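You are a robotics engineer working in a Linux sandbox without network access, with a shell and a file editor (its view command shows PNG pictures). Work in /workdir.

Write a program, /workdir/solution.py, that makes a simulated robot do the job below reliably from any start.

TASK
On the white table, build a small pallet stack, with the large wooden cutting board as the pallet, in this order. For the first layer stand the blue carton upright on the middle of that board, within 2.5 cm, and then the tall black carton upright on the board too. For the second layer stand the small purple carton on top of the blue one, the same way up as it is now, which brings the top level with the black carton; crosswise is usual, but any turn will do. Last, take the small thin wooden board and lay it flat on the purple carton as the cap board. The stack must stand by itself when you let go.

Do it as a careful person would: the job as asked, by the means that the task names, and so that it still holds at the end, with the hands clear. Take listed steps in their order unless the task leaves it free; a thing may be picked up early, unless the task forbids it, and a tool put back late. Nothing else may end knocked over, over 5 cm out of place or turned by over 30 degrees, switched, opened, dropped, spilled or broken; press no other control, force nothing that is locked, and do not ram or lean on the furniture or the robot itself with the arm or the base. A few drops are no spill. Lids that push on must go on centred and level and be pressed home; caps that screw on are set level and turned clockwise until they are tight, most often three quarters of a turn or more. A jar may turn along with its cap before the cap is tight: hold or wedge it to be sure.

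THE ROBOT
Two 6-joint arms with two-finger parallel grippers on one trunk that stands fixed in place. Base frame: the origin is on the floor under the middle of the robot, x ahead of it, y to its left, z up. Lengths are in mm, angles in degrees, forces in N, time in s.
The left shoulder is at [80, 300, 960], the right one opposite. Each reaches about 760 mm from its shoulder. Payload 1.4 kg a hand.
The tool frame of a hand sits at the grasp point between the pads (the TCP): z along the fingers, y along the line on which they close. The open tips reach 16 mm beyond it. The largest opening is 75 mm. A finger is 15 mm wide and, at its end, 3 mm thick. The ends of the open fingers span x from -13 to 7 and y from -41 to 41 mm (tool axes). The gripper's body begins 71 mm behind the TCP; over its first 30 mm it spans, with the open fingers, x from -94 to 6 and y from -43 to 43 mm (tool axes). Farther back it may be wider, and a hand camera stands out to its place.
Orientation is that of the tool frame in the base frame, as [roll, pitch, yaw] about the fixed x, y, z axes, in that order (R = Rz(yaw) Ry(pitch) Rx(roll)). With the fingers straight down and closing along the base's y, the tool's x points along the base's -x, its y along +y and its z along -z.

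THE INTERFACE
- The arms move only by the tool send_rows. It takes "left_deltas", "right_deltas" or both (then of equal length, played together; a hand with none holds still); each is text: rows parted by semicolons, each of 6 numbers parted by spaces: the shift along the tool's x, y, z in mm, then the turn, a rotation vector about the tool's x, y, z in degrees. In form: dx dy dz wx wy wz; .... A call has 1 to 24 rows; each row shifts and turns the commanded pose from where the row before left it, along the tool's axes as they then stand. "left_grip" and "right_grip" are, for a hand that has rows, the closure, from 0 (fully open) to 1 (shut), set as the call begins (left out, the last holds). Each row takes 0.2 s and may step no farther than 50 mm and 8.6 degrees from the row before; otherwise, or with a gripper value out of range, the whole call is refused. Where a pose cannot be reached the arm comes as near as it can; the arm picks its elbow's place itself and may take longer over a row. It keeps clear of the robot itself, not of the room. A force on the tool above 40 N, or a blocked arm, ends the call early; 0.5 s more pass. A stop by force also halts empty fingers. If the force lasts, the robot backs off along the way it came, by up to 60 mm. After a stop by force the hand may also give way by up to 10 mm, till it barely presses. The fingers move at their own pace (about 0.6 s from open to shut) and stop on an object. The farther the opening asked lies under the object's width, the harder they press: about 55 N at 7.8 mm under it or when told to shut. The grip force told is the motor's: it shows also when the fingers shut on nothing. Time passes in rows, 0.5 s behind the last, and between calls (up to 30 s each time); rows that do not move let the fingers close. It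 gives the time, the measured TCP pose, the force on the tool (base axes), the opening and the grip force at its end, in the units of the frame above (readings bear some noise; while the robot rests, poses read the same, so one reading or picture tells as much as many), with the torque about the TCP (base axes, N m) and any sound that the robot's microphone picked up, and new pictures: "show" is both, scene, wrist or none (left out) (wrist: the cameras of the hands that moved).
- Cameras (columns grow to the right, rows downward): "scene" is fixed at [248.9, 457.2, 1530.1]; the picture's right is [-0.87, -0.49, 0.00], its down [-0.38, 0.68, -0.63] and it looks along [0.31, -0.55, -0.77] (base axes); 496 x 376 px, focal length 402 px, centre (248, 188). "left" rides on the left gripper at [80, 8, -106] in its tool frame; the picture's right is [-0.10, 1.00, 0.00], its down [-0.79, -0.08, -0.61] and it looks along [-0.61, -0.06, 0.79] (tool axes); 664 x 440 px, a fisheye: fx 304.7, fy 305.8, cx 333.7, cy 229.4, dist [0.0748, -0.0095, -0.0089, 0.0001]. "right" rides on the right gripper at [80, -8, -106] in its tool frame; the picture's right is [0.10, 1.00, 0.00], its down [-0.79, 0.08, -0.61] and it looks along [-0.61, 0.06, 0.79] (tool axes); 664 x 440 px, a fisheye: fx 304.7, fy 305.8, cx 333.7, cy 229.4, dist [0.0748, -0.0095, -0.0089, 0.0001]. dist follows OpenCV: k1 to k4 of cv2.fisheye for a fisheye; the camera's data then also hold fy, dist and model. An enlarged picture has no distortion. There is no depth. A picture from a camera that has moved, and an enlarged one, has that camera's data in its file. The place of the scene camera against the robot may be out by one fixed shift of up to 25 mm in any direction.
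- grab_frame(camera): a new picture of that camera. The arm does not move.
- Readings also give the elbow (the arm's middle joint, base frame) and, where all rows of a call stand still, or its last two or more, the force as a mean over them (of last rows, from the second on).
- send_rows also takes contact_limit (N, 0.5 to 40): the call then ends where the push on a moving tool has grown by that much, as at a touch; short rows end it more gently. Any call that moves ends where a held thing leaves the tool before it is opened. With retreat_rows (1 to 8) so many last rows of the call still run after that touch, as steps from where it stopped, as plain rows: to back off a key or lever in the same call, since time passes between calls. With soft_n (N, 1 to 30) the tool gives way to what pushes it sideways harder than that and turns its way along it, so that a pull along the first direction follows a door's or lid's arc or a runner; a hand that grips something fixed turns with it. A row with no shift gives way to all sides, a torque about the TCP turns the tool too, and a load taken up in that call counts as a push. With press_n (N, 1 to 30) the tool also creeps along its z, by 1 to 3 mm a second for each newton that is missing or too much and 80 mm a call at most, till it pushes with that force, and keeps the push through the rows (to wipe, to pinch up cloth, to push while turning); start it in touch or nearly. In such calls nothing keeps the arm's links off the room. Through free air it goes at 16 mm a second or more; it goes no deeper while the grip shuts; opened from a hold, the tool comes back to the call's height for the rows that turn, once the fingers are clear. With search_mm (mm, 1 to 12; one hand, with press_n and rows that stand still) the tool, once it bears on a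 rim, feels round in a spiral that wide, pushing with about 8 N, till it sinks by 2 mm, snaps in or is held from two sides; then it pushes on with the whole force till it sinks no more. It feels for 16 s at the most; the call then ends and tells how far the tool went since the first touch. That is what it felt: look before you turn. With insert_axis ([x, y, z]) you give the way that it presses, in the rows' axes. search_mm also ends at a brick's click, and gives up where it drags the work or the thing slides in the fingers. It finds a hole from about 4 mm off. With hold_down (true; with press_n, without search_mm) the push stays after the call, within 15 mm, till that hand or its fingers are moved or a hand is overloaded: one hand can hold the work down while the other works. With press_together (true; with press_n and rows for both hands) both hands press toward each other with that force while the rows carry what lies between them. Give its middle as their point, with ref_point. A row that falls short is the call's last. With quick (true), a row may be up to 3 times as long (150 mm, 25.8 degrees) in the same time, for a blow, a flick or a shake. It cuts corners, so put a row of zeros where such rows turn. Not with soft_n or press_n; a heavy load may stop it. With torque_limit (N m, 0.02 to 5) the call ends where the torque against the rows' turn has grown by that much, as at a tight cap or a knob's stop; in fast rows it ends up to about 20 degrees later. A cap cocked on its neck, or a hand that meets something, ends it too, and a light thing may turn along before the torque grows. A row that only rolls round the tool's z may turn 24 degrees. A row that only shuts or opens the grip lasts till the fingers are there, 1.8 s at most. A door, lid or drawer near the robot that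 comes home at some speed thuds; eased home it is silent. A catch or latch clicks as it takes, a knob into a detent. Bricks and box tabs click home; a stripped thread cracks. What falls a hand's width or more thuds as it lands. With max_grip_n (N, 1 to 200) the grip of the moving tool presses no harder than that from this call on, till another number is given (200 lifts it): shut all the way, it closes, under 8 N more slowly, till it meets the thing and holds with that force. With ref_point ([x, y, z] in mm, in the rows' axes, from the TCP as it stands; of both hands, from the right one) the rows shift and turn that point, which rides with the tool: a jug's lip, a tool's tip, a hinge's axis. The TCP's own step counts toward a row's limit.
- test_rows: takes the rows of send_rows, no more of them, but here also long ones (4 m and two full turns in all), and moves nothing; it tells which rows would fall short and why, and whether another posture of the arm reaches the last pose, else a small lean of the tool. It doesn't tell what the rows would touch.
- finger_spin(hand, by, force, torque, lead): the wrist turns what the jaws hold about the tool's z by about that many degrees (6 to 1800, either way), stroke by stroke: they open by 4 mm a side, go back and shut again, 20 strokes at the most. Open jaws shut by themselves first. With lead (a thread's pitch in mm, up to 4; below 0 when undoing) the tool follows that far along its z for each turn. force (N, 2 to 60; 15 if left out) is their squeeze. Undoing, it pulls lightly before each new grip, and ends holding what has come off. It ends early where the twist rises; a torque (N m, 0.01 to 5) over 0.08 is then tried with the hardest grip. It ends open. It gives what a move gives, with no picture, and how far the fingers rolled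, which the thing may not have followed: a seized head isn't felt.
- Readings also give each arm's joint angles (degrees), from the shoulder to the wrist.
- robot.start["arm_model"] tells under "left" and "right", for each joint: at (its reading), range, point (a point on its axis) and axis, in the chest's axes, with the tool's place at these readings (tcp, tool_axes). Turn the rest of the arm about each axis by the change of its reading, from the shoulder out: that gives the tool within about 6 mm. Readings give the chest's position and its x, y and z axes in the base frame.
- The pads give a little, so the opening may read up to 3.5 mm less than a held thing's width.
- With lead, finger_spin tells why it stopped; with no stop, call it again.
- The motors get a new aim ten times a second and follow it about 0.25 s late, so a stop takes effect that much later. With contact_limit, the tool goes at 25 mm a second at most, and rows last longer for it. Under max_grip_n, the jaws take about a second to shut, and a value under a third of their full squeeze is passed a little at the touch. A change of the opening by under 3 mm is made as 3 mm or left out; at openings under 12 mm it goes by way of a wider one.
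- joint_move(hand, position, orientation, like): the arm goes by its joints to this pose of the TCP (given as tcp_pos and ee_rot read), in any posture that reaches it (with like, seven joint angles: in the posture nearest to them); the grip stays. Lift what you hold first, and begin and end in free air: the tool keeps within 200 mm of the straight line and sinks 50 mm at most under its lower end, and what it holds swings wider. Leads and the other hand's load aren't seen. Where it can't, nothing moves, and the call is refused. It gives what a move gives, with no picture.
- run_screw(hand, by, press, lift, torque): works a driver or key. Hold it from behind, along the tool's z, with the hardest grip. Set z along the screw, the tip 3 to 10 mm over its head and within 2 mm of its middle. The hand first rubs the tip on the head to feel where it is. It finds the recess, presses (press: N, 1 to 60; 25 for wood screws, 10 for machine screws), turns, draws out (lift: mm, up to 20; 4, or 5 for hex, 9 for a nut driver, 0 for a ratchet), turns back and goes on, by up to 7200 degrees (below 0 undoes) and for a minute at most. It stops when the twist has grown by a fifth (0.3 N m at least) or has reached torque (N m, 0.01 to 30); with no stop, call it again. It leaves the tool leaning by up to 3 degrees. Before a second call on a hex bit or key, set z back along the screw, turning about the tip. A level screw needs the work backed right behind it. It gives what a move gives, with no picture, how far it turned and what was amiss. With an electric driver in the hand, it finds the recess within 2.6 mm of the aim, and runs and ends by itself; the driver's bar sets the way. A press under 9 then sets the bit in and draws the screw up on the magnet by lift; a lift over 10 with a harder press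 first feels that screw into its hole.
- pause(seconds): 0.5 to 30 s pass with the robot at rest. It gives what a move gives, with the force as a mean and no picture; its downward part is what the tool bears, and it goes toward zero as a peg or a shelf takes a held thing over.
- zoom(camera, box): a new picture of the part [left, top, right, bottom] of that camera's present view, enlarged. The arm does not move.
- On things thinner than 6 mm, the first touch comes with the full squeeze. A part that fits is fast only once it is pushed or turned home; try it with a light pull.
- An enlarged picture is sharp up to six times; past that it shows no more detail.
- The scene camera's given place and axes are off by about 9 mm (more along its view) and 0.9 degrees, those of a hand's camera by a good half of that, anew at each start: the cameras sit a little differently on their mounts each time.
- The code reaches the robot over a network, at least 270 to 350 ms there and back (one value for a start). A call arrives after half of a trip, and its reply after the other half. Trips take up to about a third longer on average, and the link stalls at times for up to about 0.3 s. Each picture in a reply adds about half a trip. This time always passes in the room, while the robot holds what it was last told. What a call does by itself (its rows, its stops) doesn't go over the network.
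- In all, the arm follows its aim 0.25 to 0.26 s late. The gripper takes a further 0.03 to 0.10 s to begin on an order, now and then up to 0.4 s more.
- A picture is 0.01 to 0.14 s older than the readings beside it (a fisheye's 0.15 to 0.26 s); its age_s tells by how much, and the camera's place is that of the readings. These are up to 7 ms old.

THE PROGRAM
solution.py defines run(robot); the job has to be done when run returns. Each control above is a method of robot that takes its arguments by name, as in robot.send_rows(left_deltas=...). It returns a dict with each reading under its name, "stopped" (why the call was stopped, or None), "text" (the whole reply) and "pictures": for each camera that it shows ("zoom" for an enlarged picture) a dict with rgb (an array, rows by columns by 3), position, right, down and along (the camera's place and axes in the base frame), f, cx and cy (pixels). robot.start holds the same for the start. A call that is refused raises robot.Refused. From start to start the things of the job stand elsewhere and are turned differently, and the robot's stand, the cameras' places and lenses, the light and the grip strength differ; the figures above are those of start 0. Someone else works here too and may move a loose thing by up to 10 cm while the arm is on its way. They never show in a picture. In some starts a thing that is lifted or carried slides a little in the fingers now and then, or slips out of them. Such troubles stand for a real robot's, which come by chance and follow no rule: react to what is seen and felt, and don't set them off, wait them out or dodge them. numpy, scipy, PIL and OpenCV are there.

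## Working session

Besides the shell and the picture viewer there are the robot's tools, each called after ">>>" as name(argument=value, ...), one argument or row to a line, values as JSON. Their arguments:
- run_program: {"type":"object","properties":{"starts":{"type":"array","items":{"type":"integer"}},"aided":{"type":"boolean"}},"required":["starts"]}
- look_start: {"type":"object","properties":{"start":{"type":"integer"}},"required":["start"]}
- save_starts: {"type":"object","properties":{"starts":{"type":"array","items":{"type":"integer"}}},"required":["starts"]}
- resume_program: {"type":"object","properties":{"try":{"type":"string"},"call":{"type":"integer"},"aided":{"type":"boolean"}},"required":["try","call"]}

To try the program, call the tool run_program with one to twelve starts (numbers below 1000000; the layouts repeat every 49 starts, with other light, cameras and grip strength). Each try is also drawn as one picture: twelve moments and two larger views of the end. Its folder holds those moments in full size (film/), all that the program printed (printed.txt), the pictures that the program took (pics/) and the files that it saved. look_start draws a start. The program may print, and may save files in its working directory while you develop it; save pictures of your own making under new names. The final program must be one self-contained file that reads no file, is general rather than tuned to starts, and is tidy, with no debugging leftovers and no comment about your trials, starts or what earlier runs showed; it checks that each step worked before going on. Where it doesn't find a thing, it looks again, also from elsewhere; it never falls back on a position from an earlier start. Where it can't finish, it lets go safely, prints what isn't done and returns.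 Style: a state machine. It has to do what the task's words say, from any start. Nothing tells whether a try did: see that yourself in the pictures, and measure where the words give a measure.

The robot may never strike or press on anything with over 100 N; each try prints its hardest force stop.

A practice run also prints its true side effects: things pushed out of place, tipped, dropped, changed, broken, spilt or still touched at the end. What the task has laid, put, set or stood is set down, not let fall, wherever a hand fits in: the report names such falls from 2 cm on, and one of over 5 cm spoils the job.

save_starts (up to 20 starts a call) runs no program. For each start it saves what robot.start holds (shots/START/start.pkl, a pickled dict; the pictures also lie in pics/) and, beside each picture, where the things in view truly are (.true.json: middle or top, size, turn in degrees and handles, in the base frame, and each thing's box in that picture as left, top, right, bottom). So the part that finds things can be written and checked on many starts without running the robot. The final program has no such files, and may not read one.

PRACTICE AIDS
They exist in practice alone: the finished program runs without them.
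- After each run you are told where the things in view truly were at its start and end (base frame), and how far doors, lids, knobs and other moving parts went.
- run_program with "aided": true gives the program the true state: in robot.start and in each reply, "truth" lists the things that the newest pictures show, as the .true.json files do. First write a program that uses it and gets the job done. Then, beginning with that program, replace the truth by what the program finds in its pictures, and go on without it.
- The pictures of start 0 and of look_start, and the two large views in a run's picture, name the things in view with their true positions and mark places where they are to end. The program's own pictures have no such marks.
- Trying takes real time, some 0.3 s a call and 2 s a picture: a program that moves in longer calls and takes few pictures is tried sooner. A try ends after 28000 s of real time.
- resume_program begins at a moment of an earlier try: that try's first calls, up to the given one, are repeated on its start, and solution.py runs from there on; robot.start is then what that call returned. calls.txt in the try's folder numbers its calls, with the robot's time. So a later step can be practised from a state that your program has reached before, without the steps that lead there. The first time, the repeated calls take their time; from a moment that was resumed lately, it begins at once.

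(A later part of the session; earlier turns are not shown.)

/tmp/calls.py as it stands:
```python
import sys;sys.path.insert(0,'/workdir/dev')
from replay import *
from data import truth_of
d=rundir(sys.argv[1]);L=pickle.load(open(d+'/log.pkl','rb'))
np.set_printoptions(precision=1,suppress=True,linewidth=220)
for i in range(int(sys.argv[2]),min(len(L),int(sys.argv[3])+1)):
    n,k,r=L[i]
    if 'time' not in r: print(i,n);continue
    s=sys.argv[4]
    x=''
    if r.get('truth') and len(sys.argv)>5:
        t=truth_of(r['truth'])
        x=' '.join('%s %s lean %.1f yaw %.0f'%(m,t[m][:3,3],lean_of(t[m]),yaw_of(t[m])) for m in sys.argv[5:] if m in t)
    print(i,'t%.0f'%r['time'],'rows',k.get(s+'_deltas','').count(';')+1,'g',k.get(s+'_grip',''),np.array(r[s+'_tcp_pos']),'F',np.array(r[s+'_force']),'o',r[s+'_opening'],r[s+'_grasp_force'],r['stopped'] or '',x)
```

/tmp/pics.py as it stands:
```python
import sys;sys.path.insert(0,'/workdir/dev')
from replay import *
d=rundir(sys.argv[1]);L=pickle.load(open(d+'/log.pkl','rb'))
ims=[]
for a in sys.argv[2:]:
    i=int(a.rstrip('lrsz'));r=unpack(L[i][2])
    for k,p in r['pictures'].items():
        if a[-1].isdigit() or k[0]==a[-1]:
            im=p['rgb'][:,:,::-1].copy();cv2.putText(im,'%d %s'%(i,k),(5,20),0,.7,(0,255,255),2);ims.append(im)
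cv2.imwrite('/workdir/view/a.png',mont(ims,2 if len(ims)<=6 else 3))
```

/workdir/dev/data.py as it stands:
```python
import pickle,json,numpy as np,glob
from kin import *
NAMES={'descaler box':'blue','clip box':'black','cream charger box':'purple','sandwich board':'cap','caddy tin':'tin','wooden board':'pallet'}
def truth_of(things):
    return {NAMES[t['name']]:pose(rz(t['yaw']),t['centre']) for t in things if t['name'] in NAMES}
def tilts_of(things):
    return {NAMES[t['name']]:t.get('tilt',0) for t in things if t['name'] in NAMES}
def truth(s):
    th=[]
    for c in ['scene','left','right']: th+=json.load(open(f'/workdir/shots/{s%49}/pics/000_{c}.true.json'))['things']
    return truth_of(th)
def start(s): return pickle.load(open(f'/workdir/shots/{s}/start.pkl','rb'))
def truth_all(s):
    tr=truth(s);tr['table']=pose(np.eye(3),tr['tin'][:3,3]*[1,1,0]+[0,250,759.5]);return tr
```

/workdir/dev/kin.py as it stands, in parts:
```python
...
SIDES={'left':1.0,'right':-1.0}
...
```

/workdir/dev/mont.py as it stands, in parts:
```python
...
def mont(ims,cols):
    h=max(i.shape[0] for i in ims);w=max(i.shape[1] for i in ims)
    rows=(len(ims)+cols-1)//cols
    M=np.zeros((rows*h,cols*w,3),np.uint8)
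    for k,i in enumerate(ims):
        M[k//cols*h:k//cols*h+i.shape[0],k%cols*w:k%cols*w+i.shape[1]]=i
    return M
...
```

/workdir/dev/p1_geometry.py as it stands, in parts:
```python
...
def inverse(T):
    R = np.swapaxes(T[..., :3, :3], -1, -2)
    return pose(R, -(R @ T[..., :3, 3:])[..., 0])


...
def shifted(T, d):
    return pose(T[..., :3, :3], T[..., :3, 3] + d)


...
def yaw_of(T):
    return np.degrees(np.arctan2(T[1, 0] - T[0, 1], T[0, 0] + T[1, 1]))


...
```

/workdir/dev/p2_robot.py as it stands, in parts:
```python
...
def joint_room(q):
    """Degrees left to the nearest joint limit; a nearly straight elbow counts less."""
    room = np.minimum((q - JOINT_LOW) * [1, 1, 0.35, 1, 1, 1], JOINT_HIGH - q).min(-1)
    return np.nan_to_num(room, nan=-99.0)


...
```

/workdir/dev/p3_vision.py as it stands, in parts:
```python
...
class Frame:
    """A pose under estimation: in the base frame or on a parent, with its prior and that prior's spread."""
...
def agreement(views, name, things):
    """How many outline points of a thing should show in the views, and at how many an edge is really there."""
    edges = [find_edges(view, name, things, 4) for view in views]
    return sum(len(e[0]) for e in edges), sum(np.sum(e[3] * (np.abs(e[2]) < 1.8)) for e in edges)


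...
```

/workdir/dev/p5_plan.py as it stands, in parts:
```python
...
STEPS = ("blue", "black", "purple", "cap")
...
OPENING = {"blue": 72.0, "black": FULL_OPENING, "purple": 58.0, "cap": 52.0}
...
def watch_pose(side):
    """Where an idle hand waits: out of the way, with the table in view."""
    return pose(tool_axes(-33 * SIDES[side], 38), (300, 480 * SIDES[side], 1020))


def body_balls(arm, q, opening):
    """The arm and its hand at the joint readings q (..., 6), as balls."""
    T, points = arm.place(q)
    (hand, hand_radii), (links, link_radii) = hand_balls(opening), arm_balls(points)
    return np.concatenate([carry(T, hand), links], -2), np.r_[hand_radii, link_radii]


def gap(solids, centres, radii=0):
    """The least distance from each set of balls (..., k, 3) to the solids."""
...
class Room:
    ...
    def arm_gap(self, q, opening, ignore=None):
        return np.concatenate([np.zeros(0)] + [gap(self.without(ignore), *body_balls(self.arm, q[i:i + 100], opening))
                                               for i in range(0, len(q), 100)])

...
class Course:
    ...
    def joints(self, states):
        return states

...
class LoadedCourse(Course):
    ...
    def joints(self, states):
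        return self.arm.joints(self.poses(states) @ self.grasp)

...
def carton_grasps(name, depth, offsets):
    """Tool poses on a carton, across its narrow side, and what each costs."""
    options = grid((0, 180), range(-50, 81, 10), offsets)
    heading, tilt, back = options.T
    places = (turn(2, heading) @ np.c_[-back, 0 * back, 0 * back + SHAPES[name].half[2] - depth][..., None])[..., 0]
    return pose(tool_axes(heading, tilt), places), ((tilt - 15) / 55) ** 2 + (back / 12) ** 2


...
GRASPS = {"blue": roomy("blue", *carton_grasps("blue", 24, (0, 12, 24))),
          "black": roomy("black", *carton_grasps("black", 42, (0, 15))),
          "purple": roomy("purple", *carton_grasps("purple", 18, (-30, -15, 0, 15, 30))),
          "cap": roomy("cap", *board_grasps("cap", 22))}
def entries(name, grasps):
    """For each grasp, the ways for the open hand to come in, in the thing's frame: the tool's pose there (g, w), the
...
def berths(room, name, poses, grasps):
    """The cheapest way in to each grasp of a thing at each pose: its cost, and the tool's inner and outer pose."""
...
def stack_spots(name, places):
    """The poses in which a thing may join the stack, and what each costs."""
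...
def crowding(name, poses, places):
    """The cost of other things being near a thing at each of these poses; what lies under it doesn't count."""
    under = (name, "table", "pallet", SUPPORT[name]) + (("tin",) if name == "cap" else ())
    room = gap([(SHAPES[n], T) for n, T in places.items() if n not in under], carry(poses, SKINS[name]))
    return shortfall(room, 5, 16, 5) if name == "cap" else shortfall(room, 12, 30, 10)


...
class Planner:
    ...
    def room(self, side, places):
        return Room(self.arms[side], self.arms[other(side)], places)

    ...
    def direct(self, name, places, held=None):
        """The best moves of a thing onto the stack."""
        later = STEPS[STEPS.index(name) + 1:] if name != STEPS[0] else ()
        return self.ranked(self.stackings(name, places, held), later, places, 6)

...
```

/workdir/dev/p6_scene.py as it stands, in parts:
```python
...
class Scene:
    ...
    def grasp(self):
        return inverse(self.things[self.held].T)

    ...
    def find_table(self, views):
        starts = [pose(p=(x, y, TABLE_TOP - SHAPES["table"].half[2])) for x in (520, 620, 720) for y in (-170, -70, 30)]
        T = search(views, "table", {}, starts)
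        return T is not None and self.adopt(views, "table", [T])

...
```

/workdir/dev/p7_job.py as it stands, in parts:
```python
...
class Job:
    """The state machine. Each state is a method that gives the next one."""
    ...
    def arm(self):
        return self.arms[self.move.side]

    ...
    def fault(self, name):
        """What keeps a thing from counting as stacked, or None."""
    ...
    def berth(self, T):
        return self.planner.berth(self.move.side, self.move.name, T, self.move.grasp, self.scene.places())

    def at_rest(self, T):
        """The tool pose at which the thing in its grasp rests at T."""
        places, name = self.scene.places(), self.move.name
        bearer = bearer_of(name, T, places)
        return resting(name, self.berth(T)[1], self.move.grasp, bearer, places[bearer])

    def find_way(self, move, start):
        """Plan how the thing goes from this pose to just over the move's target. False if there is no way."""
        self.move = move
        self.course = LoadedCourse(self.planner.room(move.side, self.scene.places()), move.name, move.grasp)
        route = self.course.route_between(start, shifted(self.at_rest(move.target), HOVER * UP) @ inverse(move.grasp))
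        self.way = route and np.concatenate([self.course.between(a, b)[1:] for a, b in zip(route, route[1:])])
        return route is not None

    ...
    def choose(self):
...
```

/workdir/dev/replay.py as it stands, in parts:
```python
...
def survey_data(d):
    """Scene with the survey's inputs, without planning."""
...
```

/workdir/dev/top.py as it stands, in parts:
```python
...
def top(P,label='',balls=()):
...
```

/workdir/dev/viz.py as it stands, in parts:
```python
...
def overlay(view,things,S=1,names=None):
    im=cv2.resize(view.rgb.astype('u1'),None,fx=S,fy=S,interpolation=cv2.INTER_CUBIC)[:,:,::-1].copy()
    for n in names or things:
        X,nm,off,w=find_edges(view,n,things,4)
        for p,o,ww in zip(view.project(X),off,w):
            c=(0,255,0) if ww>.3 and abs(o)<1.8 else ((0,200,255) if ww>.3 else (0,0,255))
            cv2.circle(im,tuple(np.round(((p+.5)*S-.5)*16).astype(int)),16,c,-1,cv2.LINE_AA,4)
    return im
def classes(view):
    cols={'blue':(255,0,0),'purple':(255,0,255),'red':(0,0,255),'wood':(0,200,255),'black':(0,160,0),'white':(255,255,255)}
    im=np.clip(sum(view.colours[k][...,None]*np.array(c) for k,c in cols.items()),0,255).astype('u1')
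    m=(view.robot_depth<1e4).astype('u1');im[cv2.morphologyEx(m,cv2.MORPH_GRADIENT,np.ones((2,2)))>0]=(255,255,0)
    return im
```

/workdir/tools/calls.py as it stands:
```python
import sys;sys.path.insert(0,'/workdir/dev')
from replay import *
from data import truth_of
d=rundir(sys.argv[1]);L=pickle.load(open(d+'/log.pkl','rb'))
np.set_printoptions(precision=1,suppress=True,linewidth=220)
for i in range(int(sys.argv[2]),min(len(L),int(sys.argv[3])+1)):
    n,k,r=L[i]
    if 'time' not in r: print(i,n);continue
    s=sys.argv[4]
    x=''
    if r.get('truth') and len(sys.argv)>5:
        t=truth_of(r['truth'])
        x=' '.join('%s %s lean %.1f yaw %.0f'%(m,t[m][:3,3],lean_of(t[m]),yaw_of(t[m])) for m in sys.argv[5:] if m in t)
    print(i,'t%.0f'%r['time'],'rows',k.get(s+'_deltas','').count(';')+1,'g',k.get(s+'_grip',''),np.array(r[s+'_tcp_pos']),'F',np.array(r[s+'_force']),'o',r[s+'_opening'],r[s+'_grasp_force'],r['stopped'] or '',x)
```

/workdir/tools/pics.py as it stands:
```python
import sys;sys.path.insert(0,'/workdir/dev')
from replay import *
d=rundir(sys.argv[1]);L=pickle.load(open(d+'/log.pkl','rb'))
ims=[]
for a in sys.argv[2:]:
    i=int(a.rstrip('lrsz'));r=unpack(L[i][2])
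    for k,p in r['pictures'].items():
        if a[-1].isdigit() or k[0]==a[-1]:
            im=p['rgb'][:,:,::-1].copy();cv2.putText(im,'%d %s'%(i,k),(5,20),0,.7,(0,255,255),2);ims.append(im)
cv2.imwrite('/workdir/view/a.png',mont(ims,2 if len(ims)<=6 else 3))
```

```bash
cd /workdir; python3 tools/calls.py 013_start19 134 150 right purple; cat runs/013_start19/printed.txt; python3 - <<'E'
import pickle
L=pickle.load(open('/workdir/runs/013_start19/log.pkl','rb'))
for i in (143,144,145):
    print(i,L[i][0],L[i][1]); print(L[i][2].get('text'))
E
```

```text
134 t298 rows 2 g  [ 447.1 -259.2  808.7] F [ 1.6  0.4 -1.1] o 57.9 0.1  purple [ 445. -257.  795.] lean 0.0 yaw -39
135 t301 rows 4 g 1.0 [ 447.6 -258.9  809. ] F [3.3 0.4 0.1] o 39.0 10.3  purple [ 444. -258.  795.] lean 0.0 yaw -40
136 t303 rows 5 g  [ 446.7 -260.3  819.4] F [ 0.  -0.3 -5.1] o 39.0 10.1  purple [ 443. -258.  805.] lean 0.0 yaw -40
137 t305 rows 6 g  [ 448.1 -259.   831.2] F [ 0.3 -1.7 -5.1] o 39.0 9.7  purple [ 444. -258.  817.] lean 0.0 yaw -40
138 t306 rows 1 g  [ 448.1 -258.9  831.3] F [-0.1 -0.4 -5.3] o 39.0 10.6  purple [ 444. -258.  817.] lean 0.0 yaw -40
139 zoom
140 t313 rows 9 g  [ 425.  -239.7  873.7] F [-0.1 -2.2 -5.3] o 39.0 10.5  purple [ 421. -238.  859.] lean 0.0 yaw -41
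141 t314 rows 1 g  [ 425.1 -239.6  873.7] F [ 0.9 -1.5 -3.7] o 39.0 10.2  purple [ 421. -238.  859.] lean 0.0 yaw -41
142 zoom
143 t320 rows 10 g  [ 409.2 -227.8  928.3] F [ 1.   0.5 -2.9] o 25.1 0.1 stopped in row 10 (right hand): the held thing left the tool; the commanded pose is now the measured one purple [ 410. -237.  795.] lean 0.0 yaw -35
144 t322 rows 4 g 0.0 [ 409.1 -227.9  927.9] F [-0.5 -1.6 -1.2] o 75.0 0.0  purple [ 410. -237.  795.] lean 0.0 yaw -35
145 t326 rows 15 g  [ 377.4 -198.8  951.6] F [ 0.1 -2.  -2.2] o 75.0 0.0  purple [ 410. -237.  795.] lean 0.0 yaw -35
146 t327 rows 1 g  [ 377.4 -198.8  951.7] F [ 0.1 -1.5 -1.8] o 75.0 0.1  purple [ 410. -237.  795.] lean 0.0 yaw -35
147 zoom
148 t334 rows 9 g  [ 416.6 -213.3  913.9] F [-0.3  1.4  1.6] o 75.0 0.0  purple [ 410. -237.  795.] lean 0.0 yaw -35
149 t336 rows 7 g  [ 403.2 -232.5  856.9] F [-0.1  1.3  1.5] o 75.0 0.0  purple [ 410. -237.  795.] lean 0.0 yaw -35
150 t338 rows 4 g 0.22666666666666668 [ 403.1 -232.5  856.8] F [-1.4  0.2  1.5] o 57.9 0.0  purple [ 410. -237.  795.] lean 0.0 yaw -35
Stopped: stopped in row 10 (right hand): the held thing left the tool; the commanded pose is now the measured one
blue is stacked
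black is stacked
purple is stacked
cap is stacked
143 send_rows {'right_deltas': '-0.497 -0.147 -1.138 0.044 -0.007 0.023;-2.112 -1.135 -2.826 0.293 -0.047 -0.075;-3.092 -1.422 -4.584 0.374 -0.033 -0.077;-3.185 -0.565 -6.315 0.234 0.106 0.033;-3.476 -0.626 -6.931 0.255 0.119 0.035;-3.461 -0.690 -6.897 0.251 0.115 0.032;-3.128 -0.701 -6.206 0.223 0.098 0.026;-2.401 -0.468 -4.858 0.175 0.088 0.021;-1.581 -0.388 -3.142 0.111 0.049 0.011;-0.552 -0.150 -1.087 0.038 0.015 0.004'}
time: 319.6
left_tcp_pos: [306.0, 487.1, 1024.8]
left_ee_rot: [176.6, 39.8, 145.7]
left_force: [1.1, -0.4, 0.1]
left_torque: [0.0, 0.0, 0.0]
left_opening: 75.0
left_grasp_force: 0.1
left_joint angles: [-50.6, 0.6, 0.0, 96.5, 74.3, 50.9, -80.6]
left_elbow: [74.1, 317.0, 1224.1]
right_tcp_pos: [409.2, -227.8, 928.3]
right_ee_rot: [-179.1, 60.1, 137.1]
right_force: [1.0, 0.5, -2.9]
right_torque: [0.06, -0.05, -0.03]
right_opening: 25.1
right_grasp_force: 0.1
right_joint angles: [31.1, 5.6, 0.0, 123.0, 27.2, 146.9, 61.2]
right_elbow: [99.2, -276.1, 1223.0]
right joints allow a turn about the tool's z of: [50.0, -190.0]
chest position: [-0.1, -0.0, 960.1]
chest axes: [[1.0, 0.0, 0.0], [0.0, 1.0, 0.0], [0.0, 0.0, 1.0]]
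stopped in row 10 (right hand): the held thing left the tool; the commanded pose is now the measured one
144 send_rows {'right_deltas': '0 0 0 0 0 0;0 0 0 0 0 0;0 0 0 0 0 0;0 0 0 0 0 0', 'right_grip': 0.0, 'max_grip_n': 200}
time: 321.9
left_tcp_pos: [306.2, 486.9, 1024.7]
left_ee_rot: [176.6, 39.8, 145.7]
left_force: [-0.2, -0.9, 0.4]
left_mean force: [-0.06, -0.14, -0.07]
left_torque: [-0.01, -0.03, 0.0]
left_opening: 75.0
left_grasp_force: 0.1
left_joint angles: [-50.5, 0.6, 0.0, 96.5, 74.3, 50.9, -80.5]
left_elbow: [74.1, 317.0, 1224.1]
right_tcp_pos: [409.1, -227.9, 927.9]
right_ee_rot: [-179.1, 60.1, 137.1]
right_force: [-0.5, -1.6, -1.2]
right_mean force: [-0.44, -1.38, -0.31]
right_torque: [0.0, 0.01, 0.0]
right_opening: 75.0
right_grasp_force: 0.0
right_joint angles: [31.0, 5.7, 0.0, 123.0, 27.2, 146.9, 61.3]
right_elbow: [100.0, -276.0, 1223.1]
right joints allow a turn about the tool's z of: [50.0, -190.0]
chest position: [-0.1, -0.0, 960.1]
chest axes: [[1.0, 0.0, 0.0], [0.0, 1.0, 0.0], [0.0, 0.0, 1.0]]
145 send_rows {'right_deltas': '0.348 -0.142 -0.381 0.000 0.001 0.000;0.708 -0.236 -2.387 0.008 0.068 -0.096;-4.311 1.364 -4.100 -0.226 -0.423 0.614;-0.040 -0.051 -3.651 -0.005 0.002 0.001;-0.050 -0.061 -4.363 -0.006 0.002 0.001;-0.061 -0.072 -4.865 -0.007 0.002 0.001;-0.056 -0.063 -5.133 -0.007 0.004 0.001;-0.068 -0.073 -5.188 -0.007 0.002 0.001;-0.059 -0.061 -5.011 -0.007 0.004 0.001;-0.060 -0.058 -4.635 -0.007 0.003 0.001;-0.055 -0.052 -4.073 -0.006 0.003 0.001;-0.044 -0.040 -3.346 -0.005 0.003 0.000;-0.033 -0.028 -2.489 -0.004 0.002 0.000;-0.024 -0.021 -1.535 -0.002 0.001 0.000;-0.010 -0.009 -0.519 -0.001 -0.000 0.000'}
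time: 325.8
left_tcp_pos: [306.2, 486.9, 1024.7]
left_ee_rot: [176.6, 39.8, 145.7]
left_force: [-0.1, -0.3, -0.1]
left_torque: [0.03, 0.01, 0.0]
left_opening: 75.0
left_grasp_force: 0.1
left_joint angles: [-50.5, 0.6, 0.0, 96.5, 74.3, 50.9, -80.5]
left_elbow: [74.1, 317.0, 1224.1]
right_tcp_pos: [377.4, -198.8, 951.6]
right_ee_rot: [-178.5, 59.8, 137.8]
right_force: [0.1, -2.0, -2.2]
right_torque: [0.07, 0.07, 0.04]
right_opening: 75.0
right_grasp_force: 0.0
right_joint angles: [38.9, 4.5, 0.0, 117.2, 46.3, 149.1, 75.2]
right_elbow: [92.0, -274.1, 1223.0]
right joints allow a turn about the tool's z of: [40.0, -210.0]
chest position: [-0.1, -0.0, 960.1]
chest axes: [[1.0, 0.0, 0.0], [0.0, 1.0, 0.0], [0.0, 0.0, 1.0]]
```

View /workdir/runs/013_start19/film.png

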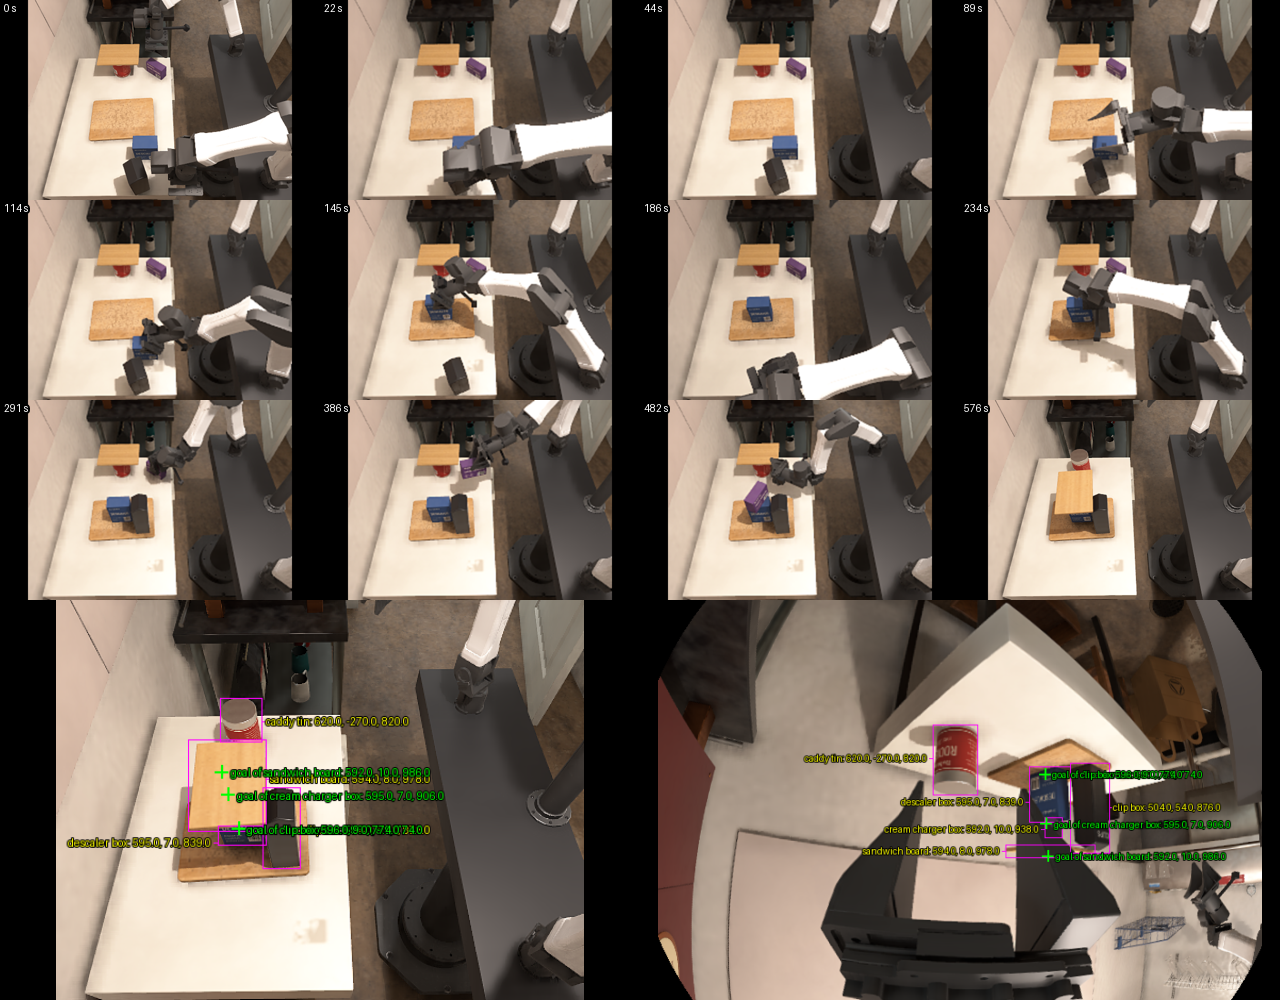

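```bash
cd /workdir; cat dev/top.py dev/viz.py dev/mont.py; python3 - <<'E'
import sys;sys.path.insert(0,'dev')
from data import *
np.set_printoptions(precision=0,suppress=True)
for s in range(40):
    P=truth_all(s)
    print(s,' '.join('%s(%.0f,%.0f,%.0f)'%(n[:3],T[0,3],T[1,3],np.degrees(np.arctan2(T[1,0],T[0,0]))) for n,T in P.items() if n in('pallet','blue','black','purple','cap')))
E
python3 tools/pics.py 013_start28 8 9 10 11 12 13 14 15 16 17 18 19 20 21 22 23 24 25
```

```text
from p5_plan import *
from mont import mont
COL={'table':(200,200,200),'pallet':(120,190,230),'blue':(200,60,0),'black':(0,0,0),'purple':(200,0,200),'tin':(0,0,220),'cap':(0,140,200)}
def px(p,S=0.42): return np.c_[(420-p[:,1])*S,(930-p[:,0])*S].round().astype(np.int32)
def top(P,label='',balls=()):
    im=np.full((330,420,3),255,np.uint8)
    for n in ['table','pallet','blue','black','purple','tin','cap']:
        if n in P:
            h=cv2.convexHull(px(carry(P[n],SHAPES[n].corners)))
            if n=='cap': cv2.polylines(im,[h],True,COL[n],2)
            else: cv2.fillPoly(im,[h],COL[n])
    for c,r in balls:
        for p,rr in zip(px(c),r): cv2.circle(im,tuple(p),int(rr*.42),(0,150,0),1)
    cv2.putText(im,str(label),(4,16),0,.5,(0,0,255),1);return im
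from p3_vision import *
from mont import mont
def overlay(view,things,S=1,names=None):
    im=cv2.resize(view.rgb.astype('u1'),None,fx=S,fy=S,interpolation=cv2.INTER_CUBIC)[:,:,::-1].copy()
    for n in names or things:
        X,nm,off,w=find_edges(view,n,things,4)
        for p,o,ww in zip(view.project(X),off,w):
            c=(0,255,0) if ww>.3 and abs(o)<1.8 else ((0,200,255) if ww>.3 else (0,0,255))
            cv2.circle(im,tuple(np.round(((p+.5)*S-.5)*16).astype(int)),16,c,-1,cv2.LINE_AA,4)
    return im
def classes(view):
    cols={'blue':(255,0,0),'purple':(255,0,255),'red':(0,0,255),'wood':(0,200,255),'black':(0,160,0),'white':(255,255,255)}
    im=np.clip(sum(view.colours[k][...,None]*np.array(c) for k,c in cols.items()),0,255).astype('u1')
    m=(view.robot_depth<1e4).astype('u1');im[cv2.morphologyEx(m,cv2.MORPH_GRADIENT,np.ones((2,2)))>0]=(255,255,0)
    return im
import pickle,numpy as np,cv2,sys
def mont(ims,cols):
    h=max(i.shape[0] for i in ims);w=max(i.shape[1] for i in ims)
    rows=(len(ims)+cols-1)//cols
    M=np.zeros((rows*h,cols*w,3),np.uint8)
    for k,i in enumerate(ims):
        M[k//cols*h:k//cols*h+i.shape[0],k%cols*w:k%cols*w+i.shape[1]]=i
    return M
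if __name__=='__main__':
  for b in range(0,40,12):
    ims=[]
    for s in range(b,min(40,b+12)):
        d=pickle.load(open(f'shots/{s}/start.pkl','rb'))
        im=d['pictures']['scene']['rgb'][:,:,::-1].copy()
        cv2.putText(im,str(s),(5,25),0,0.9,(0,255,255),2)
        ims.append(im)
    cv2.imwrite(f'view/m{b}.png',mont(ims,4))
0 blu(691,152,0) bla(566,94,142) pur(525,-297,-170) cap(670,-320,0) pal(617,-111,-15)
1 blu(608,164,0) bla(433,235,108) pur(423,-334,119) cap(620,-320,0) pal(518,-50,151)
2 blu(694,198,0) bla(452,248,-16) pur(462,-302,8) cap(620,-320,0) pal(639,-38,96)
3 blu(619,290,0) bla(499,290,29) pur(572,-293,-114) cap(670,-270,0) pal(625,19,50)
4 blu(720,200,0) bla(506,129,43) pur(463,-384,-96) cap(620,-370,0) pal(626,-92,-159)
5 blu(768,166,0) bla(498,104,7) pur(463,-409,-64) cap(670,-370,0) pal(725,-140,107)
6 blu(564,77,0) bla(451,250,96) pur(465,-340,-85) cap(570,-320,0) pal(501,-117,0)
7 blu(484,129,0) bla(512,237,99) pur(493,-327,52) cap(620,-320,0) pal(571,-44,-4)
8 blu(536,148,0) bla(424,194,-14) pur(531,-315,-105) cap(620,-370,0) pal(584,-75,178)
9 blu(684,248,0) bla(484,147,168) pur(503,-266,-149) cap(620,-320,0) pal(621,-76,0)
10 blu(655,103,0) bla(564,228,151) pur(509,-308,-148) cap(620,-270,0) pal(483,3,-96)
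11 blu(609,284,0) bla(425,236,60) pur(419,-236,-85) cap(620,-270,0) pal(581,28,160)
12 blu(630,237,0) bla(449,174,-89) pur(495,-267,-128) cap(620,-270,0) pal(586,20,-179)
13 blu(578,154,0) bla(434,193,50) pur(417,-248,114) cap(620,-370,0) pal(596,-45,-173)
14 blu(590,179,0) bla(377,196,7) pur(452,-314,127) cap(570,-320,0) pal(509,-67,79)
15 blu(661,193,0) bla(522,187,75) pur(473,-286,-137) cap(620,-320,0) pal(618,-6,-7)
16 blu(696,193,0) bla(451,157,-162) pur(434,-274,159) cap(570,-320,0) pal(595,-59,86)
17 blu(529,128,0) bla(418,176,36) pur(427,-403,-138) cap(570,-370,0) pal(476,-43,-5)
18 blu(724,158,0) bla(427,209,2) pur(495,-343,-176) cap(620,-320,0) pal(577,-49,85)
19 blu(484,172,0) bla(508,288,-69) pur(445,-257,-39) cap(620,-270,0) pal(596,9,3)
20 blu(741,241,0) bla(468,174,42) pur(506,-308,-19) cap(670,-320,0) pal(676,-22,176)
21 blu(630,179,0) bla(475,136,-142) pur(461,-317,-114) cap(620,-370,0) pal(545,-73,-171)
22 blu(544,291,0) bla(420,242,45) pur(406,-250,58) cap(620,-270,0) pal(573,-64,3)
23 blu(733,50,0) bla(542,150,-40) pur(477,-341,61) cap(620,-370,0) pal(492,-38,-6)
24 blu(597,96,0) bla(517,199,108) pur(457,-432,-86) cap(620,-370,0) pal(609,-121,-168)
25 blu(668,163,0) bla(516,195,44) pur(444,-335,-88) cap(620,-370,0) pal(629,-103,38)
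26 blu(716,111,0) bla(483,130,89) pur(478,-258,8) cap(620,-270,0) pal(600,-97,-176)
27 blu(581,238,0) bla(479,206,-124) pur(559,-312,-10) cap(670,-320,0) pal(517,-42,-103)
28 blu(671,87,0) bla(462,215,118) pur(452,-368,12) cap(620,-320,0) pal(592,-91,175)
29 blu(732,116,0) bla(427,206,-163) pur(484,-345,-166) cap(620,-320,0) pal(479,-32,92)
30 blu(692,178,0) bla(438,195,-166) pur(411,-234,65) cap(620,-270,0) pal(660,-42,-8)
31 blu(698,110,0) bla(580,146,37) pur(483,-274,136) cap(620,-320,0) pal(482,-61,-168)
32 blu(546,190,0) bla(352,177,23) pur(367,-372,63) cap(570,-320,0) pal(594,-85,166)
33 blu(707,60,0) bla(522,170,-154) pur(442,-334,142) cap(620,-320,0) pal(484,-35,-16)
34 blu(664,169,0) bla(354,231,-147) pur(417,-251,-112) cap(570,-270,0) pal(463,-17,-2)
35 blu(627,143,0) bla(513,115,21) pur(473,-324,-33) cap(620,-370,0) pal(624,-131,13)
36 blu(603,120,0) bla(404,174,144) pur(357,-227,174) cap(570,-370,0) pal(579,-68,-8)
37 blu(735,74,0) bla(508,110,-77) pur(492,-302,172) cap(670,-370,0) pal(557,-111,-21)
38 blu(752,213,0) bla(607,212,-54) pur(493,-284,-18) cap(620,-320,0) pal(508,-57,-152)
39 blu(674,247,0) bla(411,142,78) pur(360,-219,149) cap(570,-270,0) pal(430,-39,-11)
```

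View /workdir/view/a.png

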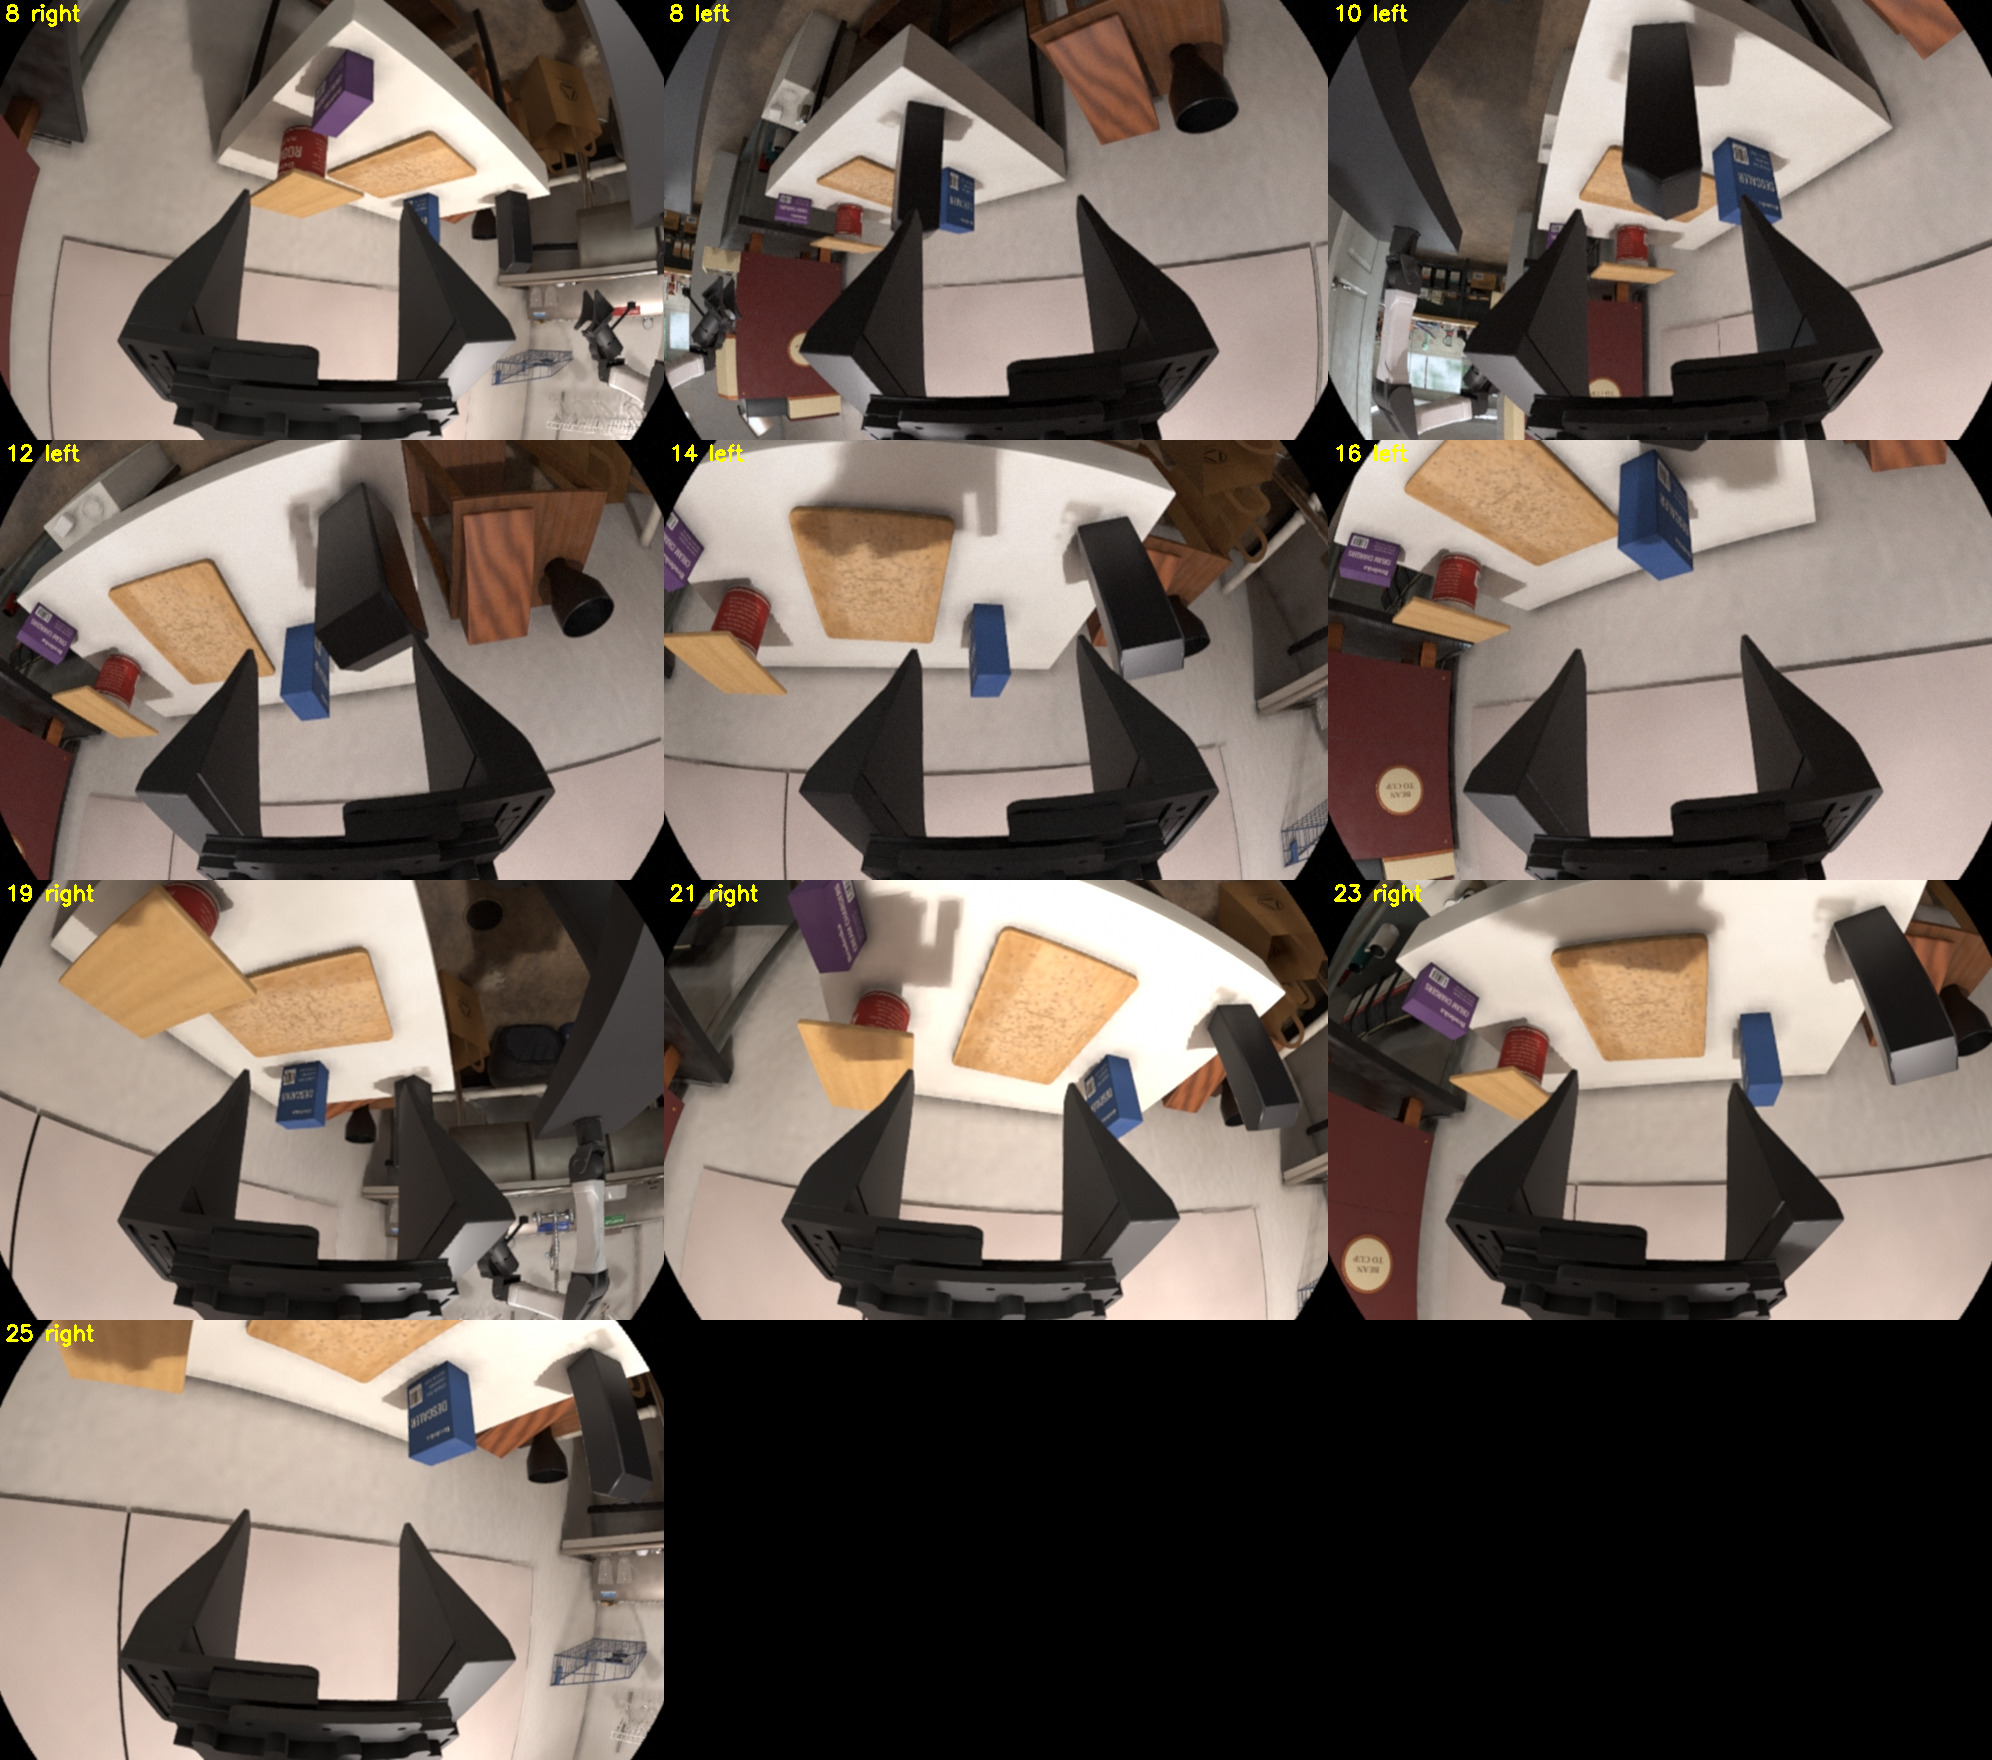

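```bash
cd /workdir; cat > /tmp/t16.py <<'E'
import sys;sys.path.insert(0,'/workdir/dev')
from replay import *
from data import truth_all
p6_scene.DEBUG=lambda *a:None
sc,ov,shots=survey_data('runs/013_start28')
print(sc.find_table([ov]),sc.things['table'].T[:3,3],yaw_of(sc.things['table'].T),agreement([ov],'table',sc.things))
a=overlay(ov,sc.things)
tr=truth_all(28);th={'table':Frame(tr['table'])}
print(agreement([ov],'table',th))
cv2.imwrite('view/a.png',mont([a,overlay(ov,th),classes(ov)],3))
E
python3 /tmp/t16.py
```

```text
True [605.8  70.  759.5] -0.468164019424012 (70, np.float32(40.872734))
(75, np.float32(0.29548946))
```

View /workdir/view/a.png

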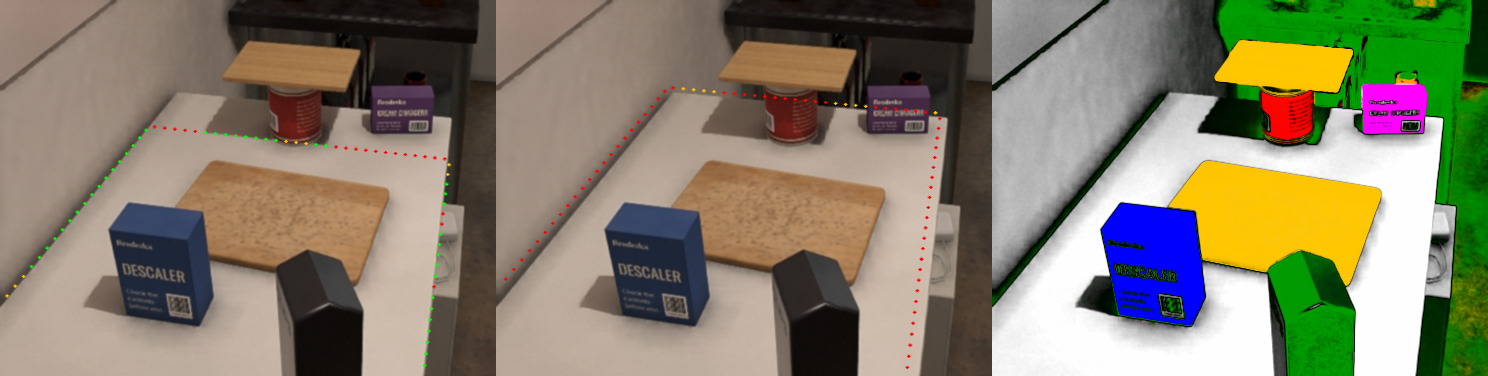

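```bash
cd /workdir; cat > /tmp/t17.py <<'E'
import sys,time;sys.path.insert(0,'/workdir/dev')
from data import truth_all,start
from p7_job import *
from top import top,mont
np.set_printoptions(precision=1,suppress=True,linewidth=200)
class Fake:
    def __init__(s,d): s.start=d
def setup(s,upto):
    job=Job(Fake(start(s)));P=truth_all(s)
    for a in job.arms.values(): a.q=a.joints(watch_pose(a.side))
    for it in range(9):
        job.scene.things={n:Frame(T) for n,T in P.items()}
        if next((n for n in STEPS if job.fault(n)), None)==upto: break
        st=job.choose()
        if st.__name__!='fetch': break
        P={**P,job.move.name:job.move.target}
    return job,P
if __name__=='__main__':
    job,P=setup(8,'purple');ims=[top(P,8)]
    pl=job.planner;G,C=GRASPS['purple'];room=pl.room('right',P)
    T=P['purple']@G;q=room.arm.joints(T);jr=joint_room(q)
    for g in range(len(G)):
        if jr[g]>0:
            b=body_balls(room.arm,q[g:g+1],OPENING['purple'])
            gs={n:gap([s],*b)[0] for n,s in room.solids.items() if n!='purple'}
            n=min(gs,key=gs.get)
            if gs[n]>-5: print(G[g,:3,3],'tilt %.0f'%np.degrees(np.arcsin(-G[g,2,0])),'jr %.0f'%jr[g],n,'%.0f'%gs[n],pl.berth('right','purple',P['purple'],G[g],P)[0])
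    job,P=setup(6,'cap');ims.append(top(P,6));pl=job.planner
    print({n:T[:3,3] for n,T in P.items()})
    for side in SIDES:
        G,C=GRASPS['cap'];room=pl.room(side,P)
        pk=berths(room,'cap',P['cap'][None],G)[0][:,0]
        poses,costs=stack_spots('cap',P);cr=crowding('cap',poses,P)
        b=berths(room,'cap',poses,G)[0]
        print(side,'picks',np.isfinite(pk).sum(),'crowd ok',np.isfinite(cr).sum(),'place grasps',np.isfinite(b).any(1).sum(),'with crowd',np.isfinite(b+cr).any(1).sum(),'both',np.isfinite((b+cr).min(1)+pk).sum())
    cv2.imwrite('view/a.png',mont(ims,2))
E
python3 /tmp/t17.py
```

```text
[30.  0. 17.] tilt -50 jr 19 cap 10 inf
[15.  0. 17.] tilt -50 jr 20 cap 9 inf
[ 0.  0. 17.] tilt -50 jr 20 cap -1 inf
[30.  0. 17.] tilt -40 jr 20 cap -0 inf
[15.  0. 17.] tilt -40 jr 21 cap -2 inf
[-30.   0.  17.] tilt 20 jr 8 cap -5 inf
[-15.   0.  17.] tilt 30 jr 5 cap -4 inf
[-30.   0.  17.] tilt 30 jr 3 cap -4 inf
[15. -0. 17.] tilt -30 jr 5 cap -4 inf
[-30.   0.  17.] tilt -20 jr 2 cap 21 inf
[-15.   0.  17.] tilt -20 jr 7 cap 7 inf
[ 0.  0. 17.] tilt -20 jr 11 cap -2 inf
[-30.   0.  17.] tilt -10 jr 11 cap 9 inf
[-15.   0.  17.] tilt -10 jr 13 cap -3 inf
[-30.   0.  17.] tilt -0 jr 15 cap -3 inf
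{'blue': array([ 501., -117.,  839.]), 'black': array([406. , -67. , 876.5]), 'purple': array([ 501., -117.,  939.]), 'cap': array([ 570., -298.,  885.]), 'tin': array([ 570., -320.,  820.]), 'pallet': array([ 501., -117.,  767.]), 'table': array([570. , -70. , 759.5])}
left picks 1 crowd ok 10 place grasps 298 with crowd 172 both 1
right picks 36 crowd ok 10 place grasps 306 with crowd 190 both 9
```

View /workdir/view/a.png

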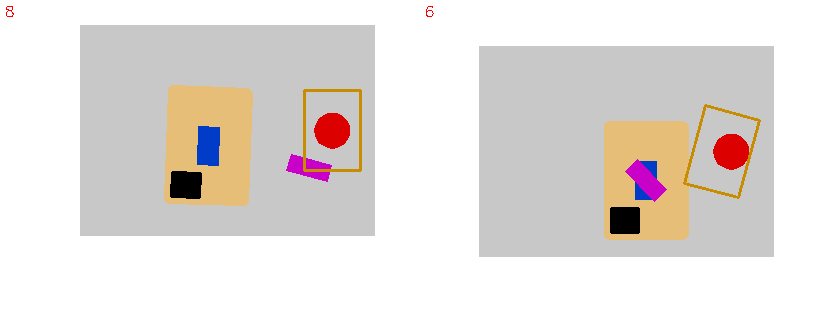

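```bash
cd /workdir; cat > /tmp/t18.py <<'E'
from t17 import *
job,P=setup(8,'purple');pl=job.planner;room=pl.room('right',P)
G,C=carton_grasps('purple',18,(-42,-30,30,42))
inner,way,cost=entries('purple',G)
for g in range(len(G)):
    q=room.arm.joints(P['purple']@G[g])
    if joint_room(q)>0 and room.arm_gap(q[None],58,'purple')[0]>5:
        print(G[g,:3,3],'tilt %.0f'%np.degrees(np.arcsin(-G[g,2,0])),q)
        for w in range(3):
            T=P['purple']@np.stack([shifted(inner[g,w],f*way[g,w]) for f in (0,.5,1)]+[shifted(inner[g,w],20*UP)]);q=room.arm.joints(T)
            print('   ',cost[g,w],way[g,w],joint_room(q),room.arm_gap(q,58,'purple'))
job,P=setup(6,'cap');pl=job.planner
t0=time.process_time()
for m in pl.direct('cap',P):
    job.move=m
    ok=job.find_way(m, shifted(job.at_rest(P['cap']), HOVER * UP) @ inverse(m.grasp))
    print(m.side,'%.1f'%m.cost,m.grasp[:3,3],m.grasp[:3,2],m.grasp[2,1],yaw_of(m.target),ok,job.arm.joints(P['cap']@m.grasp),job.arm.joints(m.target@m.grasp),'%.0fs'%(time.process_time()-t0))
E
cd /tmp; PYTHONPATH=/tmp python3 /tmp/t18.py
```

```text
Traceback (most recent call last):
  File "/tmp/t18.py", line 1, in <module>
    from t17 import *
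  File "/tmp/t17.py", line 3, in <module>
    from p7_job import *
  File "/workdir/dev/p7_job.py", line 1, in <module>
    from p6_scene import *  #DEV
    ^^^^^^^^^^^^^^^^^^^^^^
  File "/workdir/dev/p6_scene.py", line 1, in <module>
    from p5_plan import *  #DEV
    ^^^^^^^^^^^^^^^^^^^^^
  File "/workdir/dev/p5_plan.py", line 1, in <module>
    from p4_arm import *  #DEV
    ^^^^^^^^^^^^^^^^^^^^
  File "/workdir/dev/p4_arm.py", line 1, in <module>
    from p3_vision import *  #DEV
    ^^^^^^^^^^^^^^^^^^^^^^^
  File "/workdir/dev/p3_vision.py", line 1, in <module>
    from p2_robot import *  #DEV
    ^^^^^^^^^^^^^^^^^^^^^^
  File "/workdir/dev/p2_robot.py", line 1, in <module>
    from p1_geometry import *  #DEV
    ^^^^^^^^^^^^^^^^^^^^^^^^^
  File "/workdir/dev/p1_geometry.py", line 2, in <module>
    import cv2
ModuleNotFoundError: No module named 'cv2'
```

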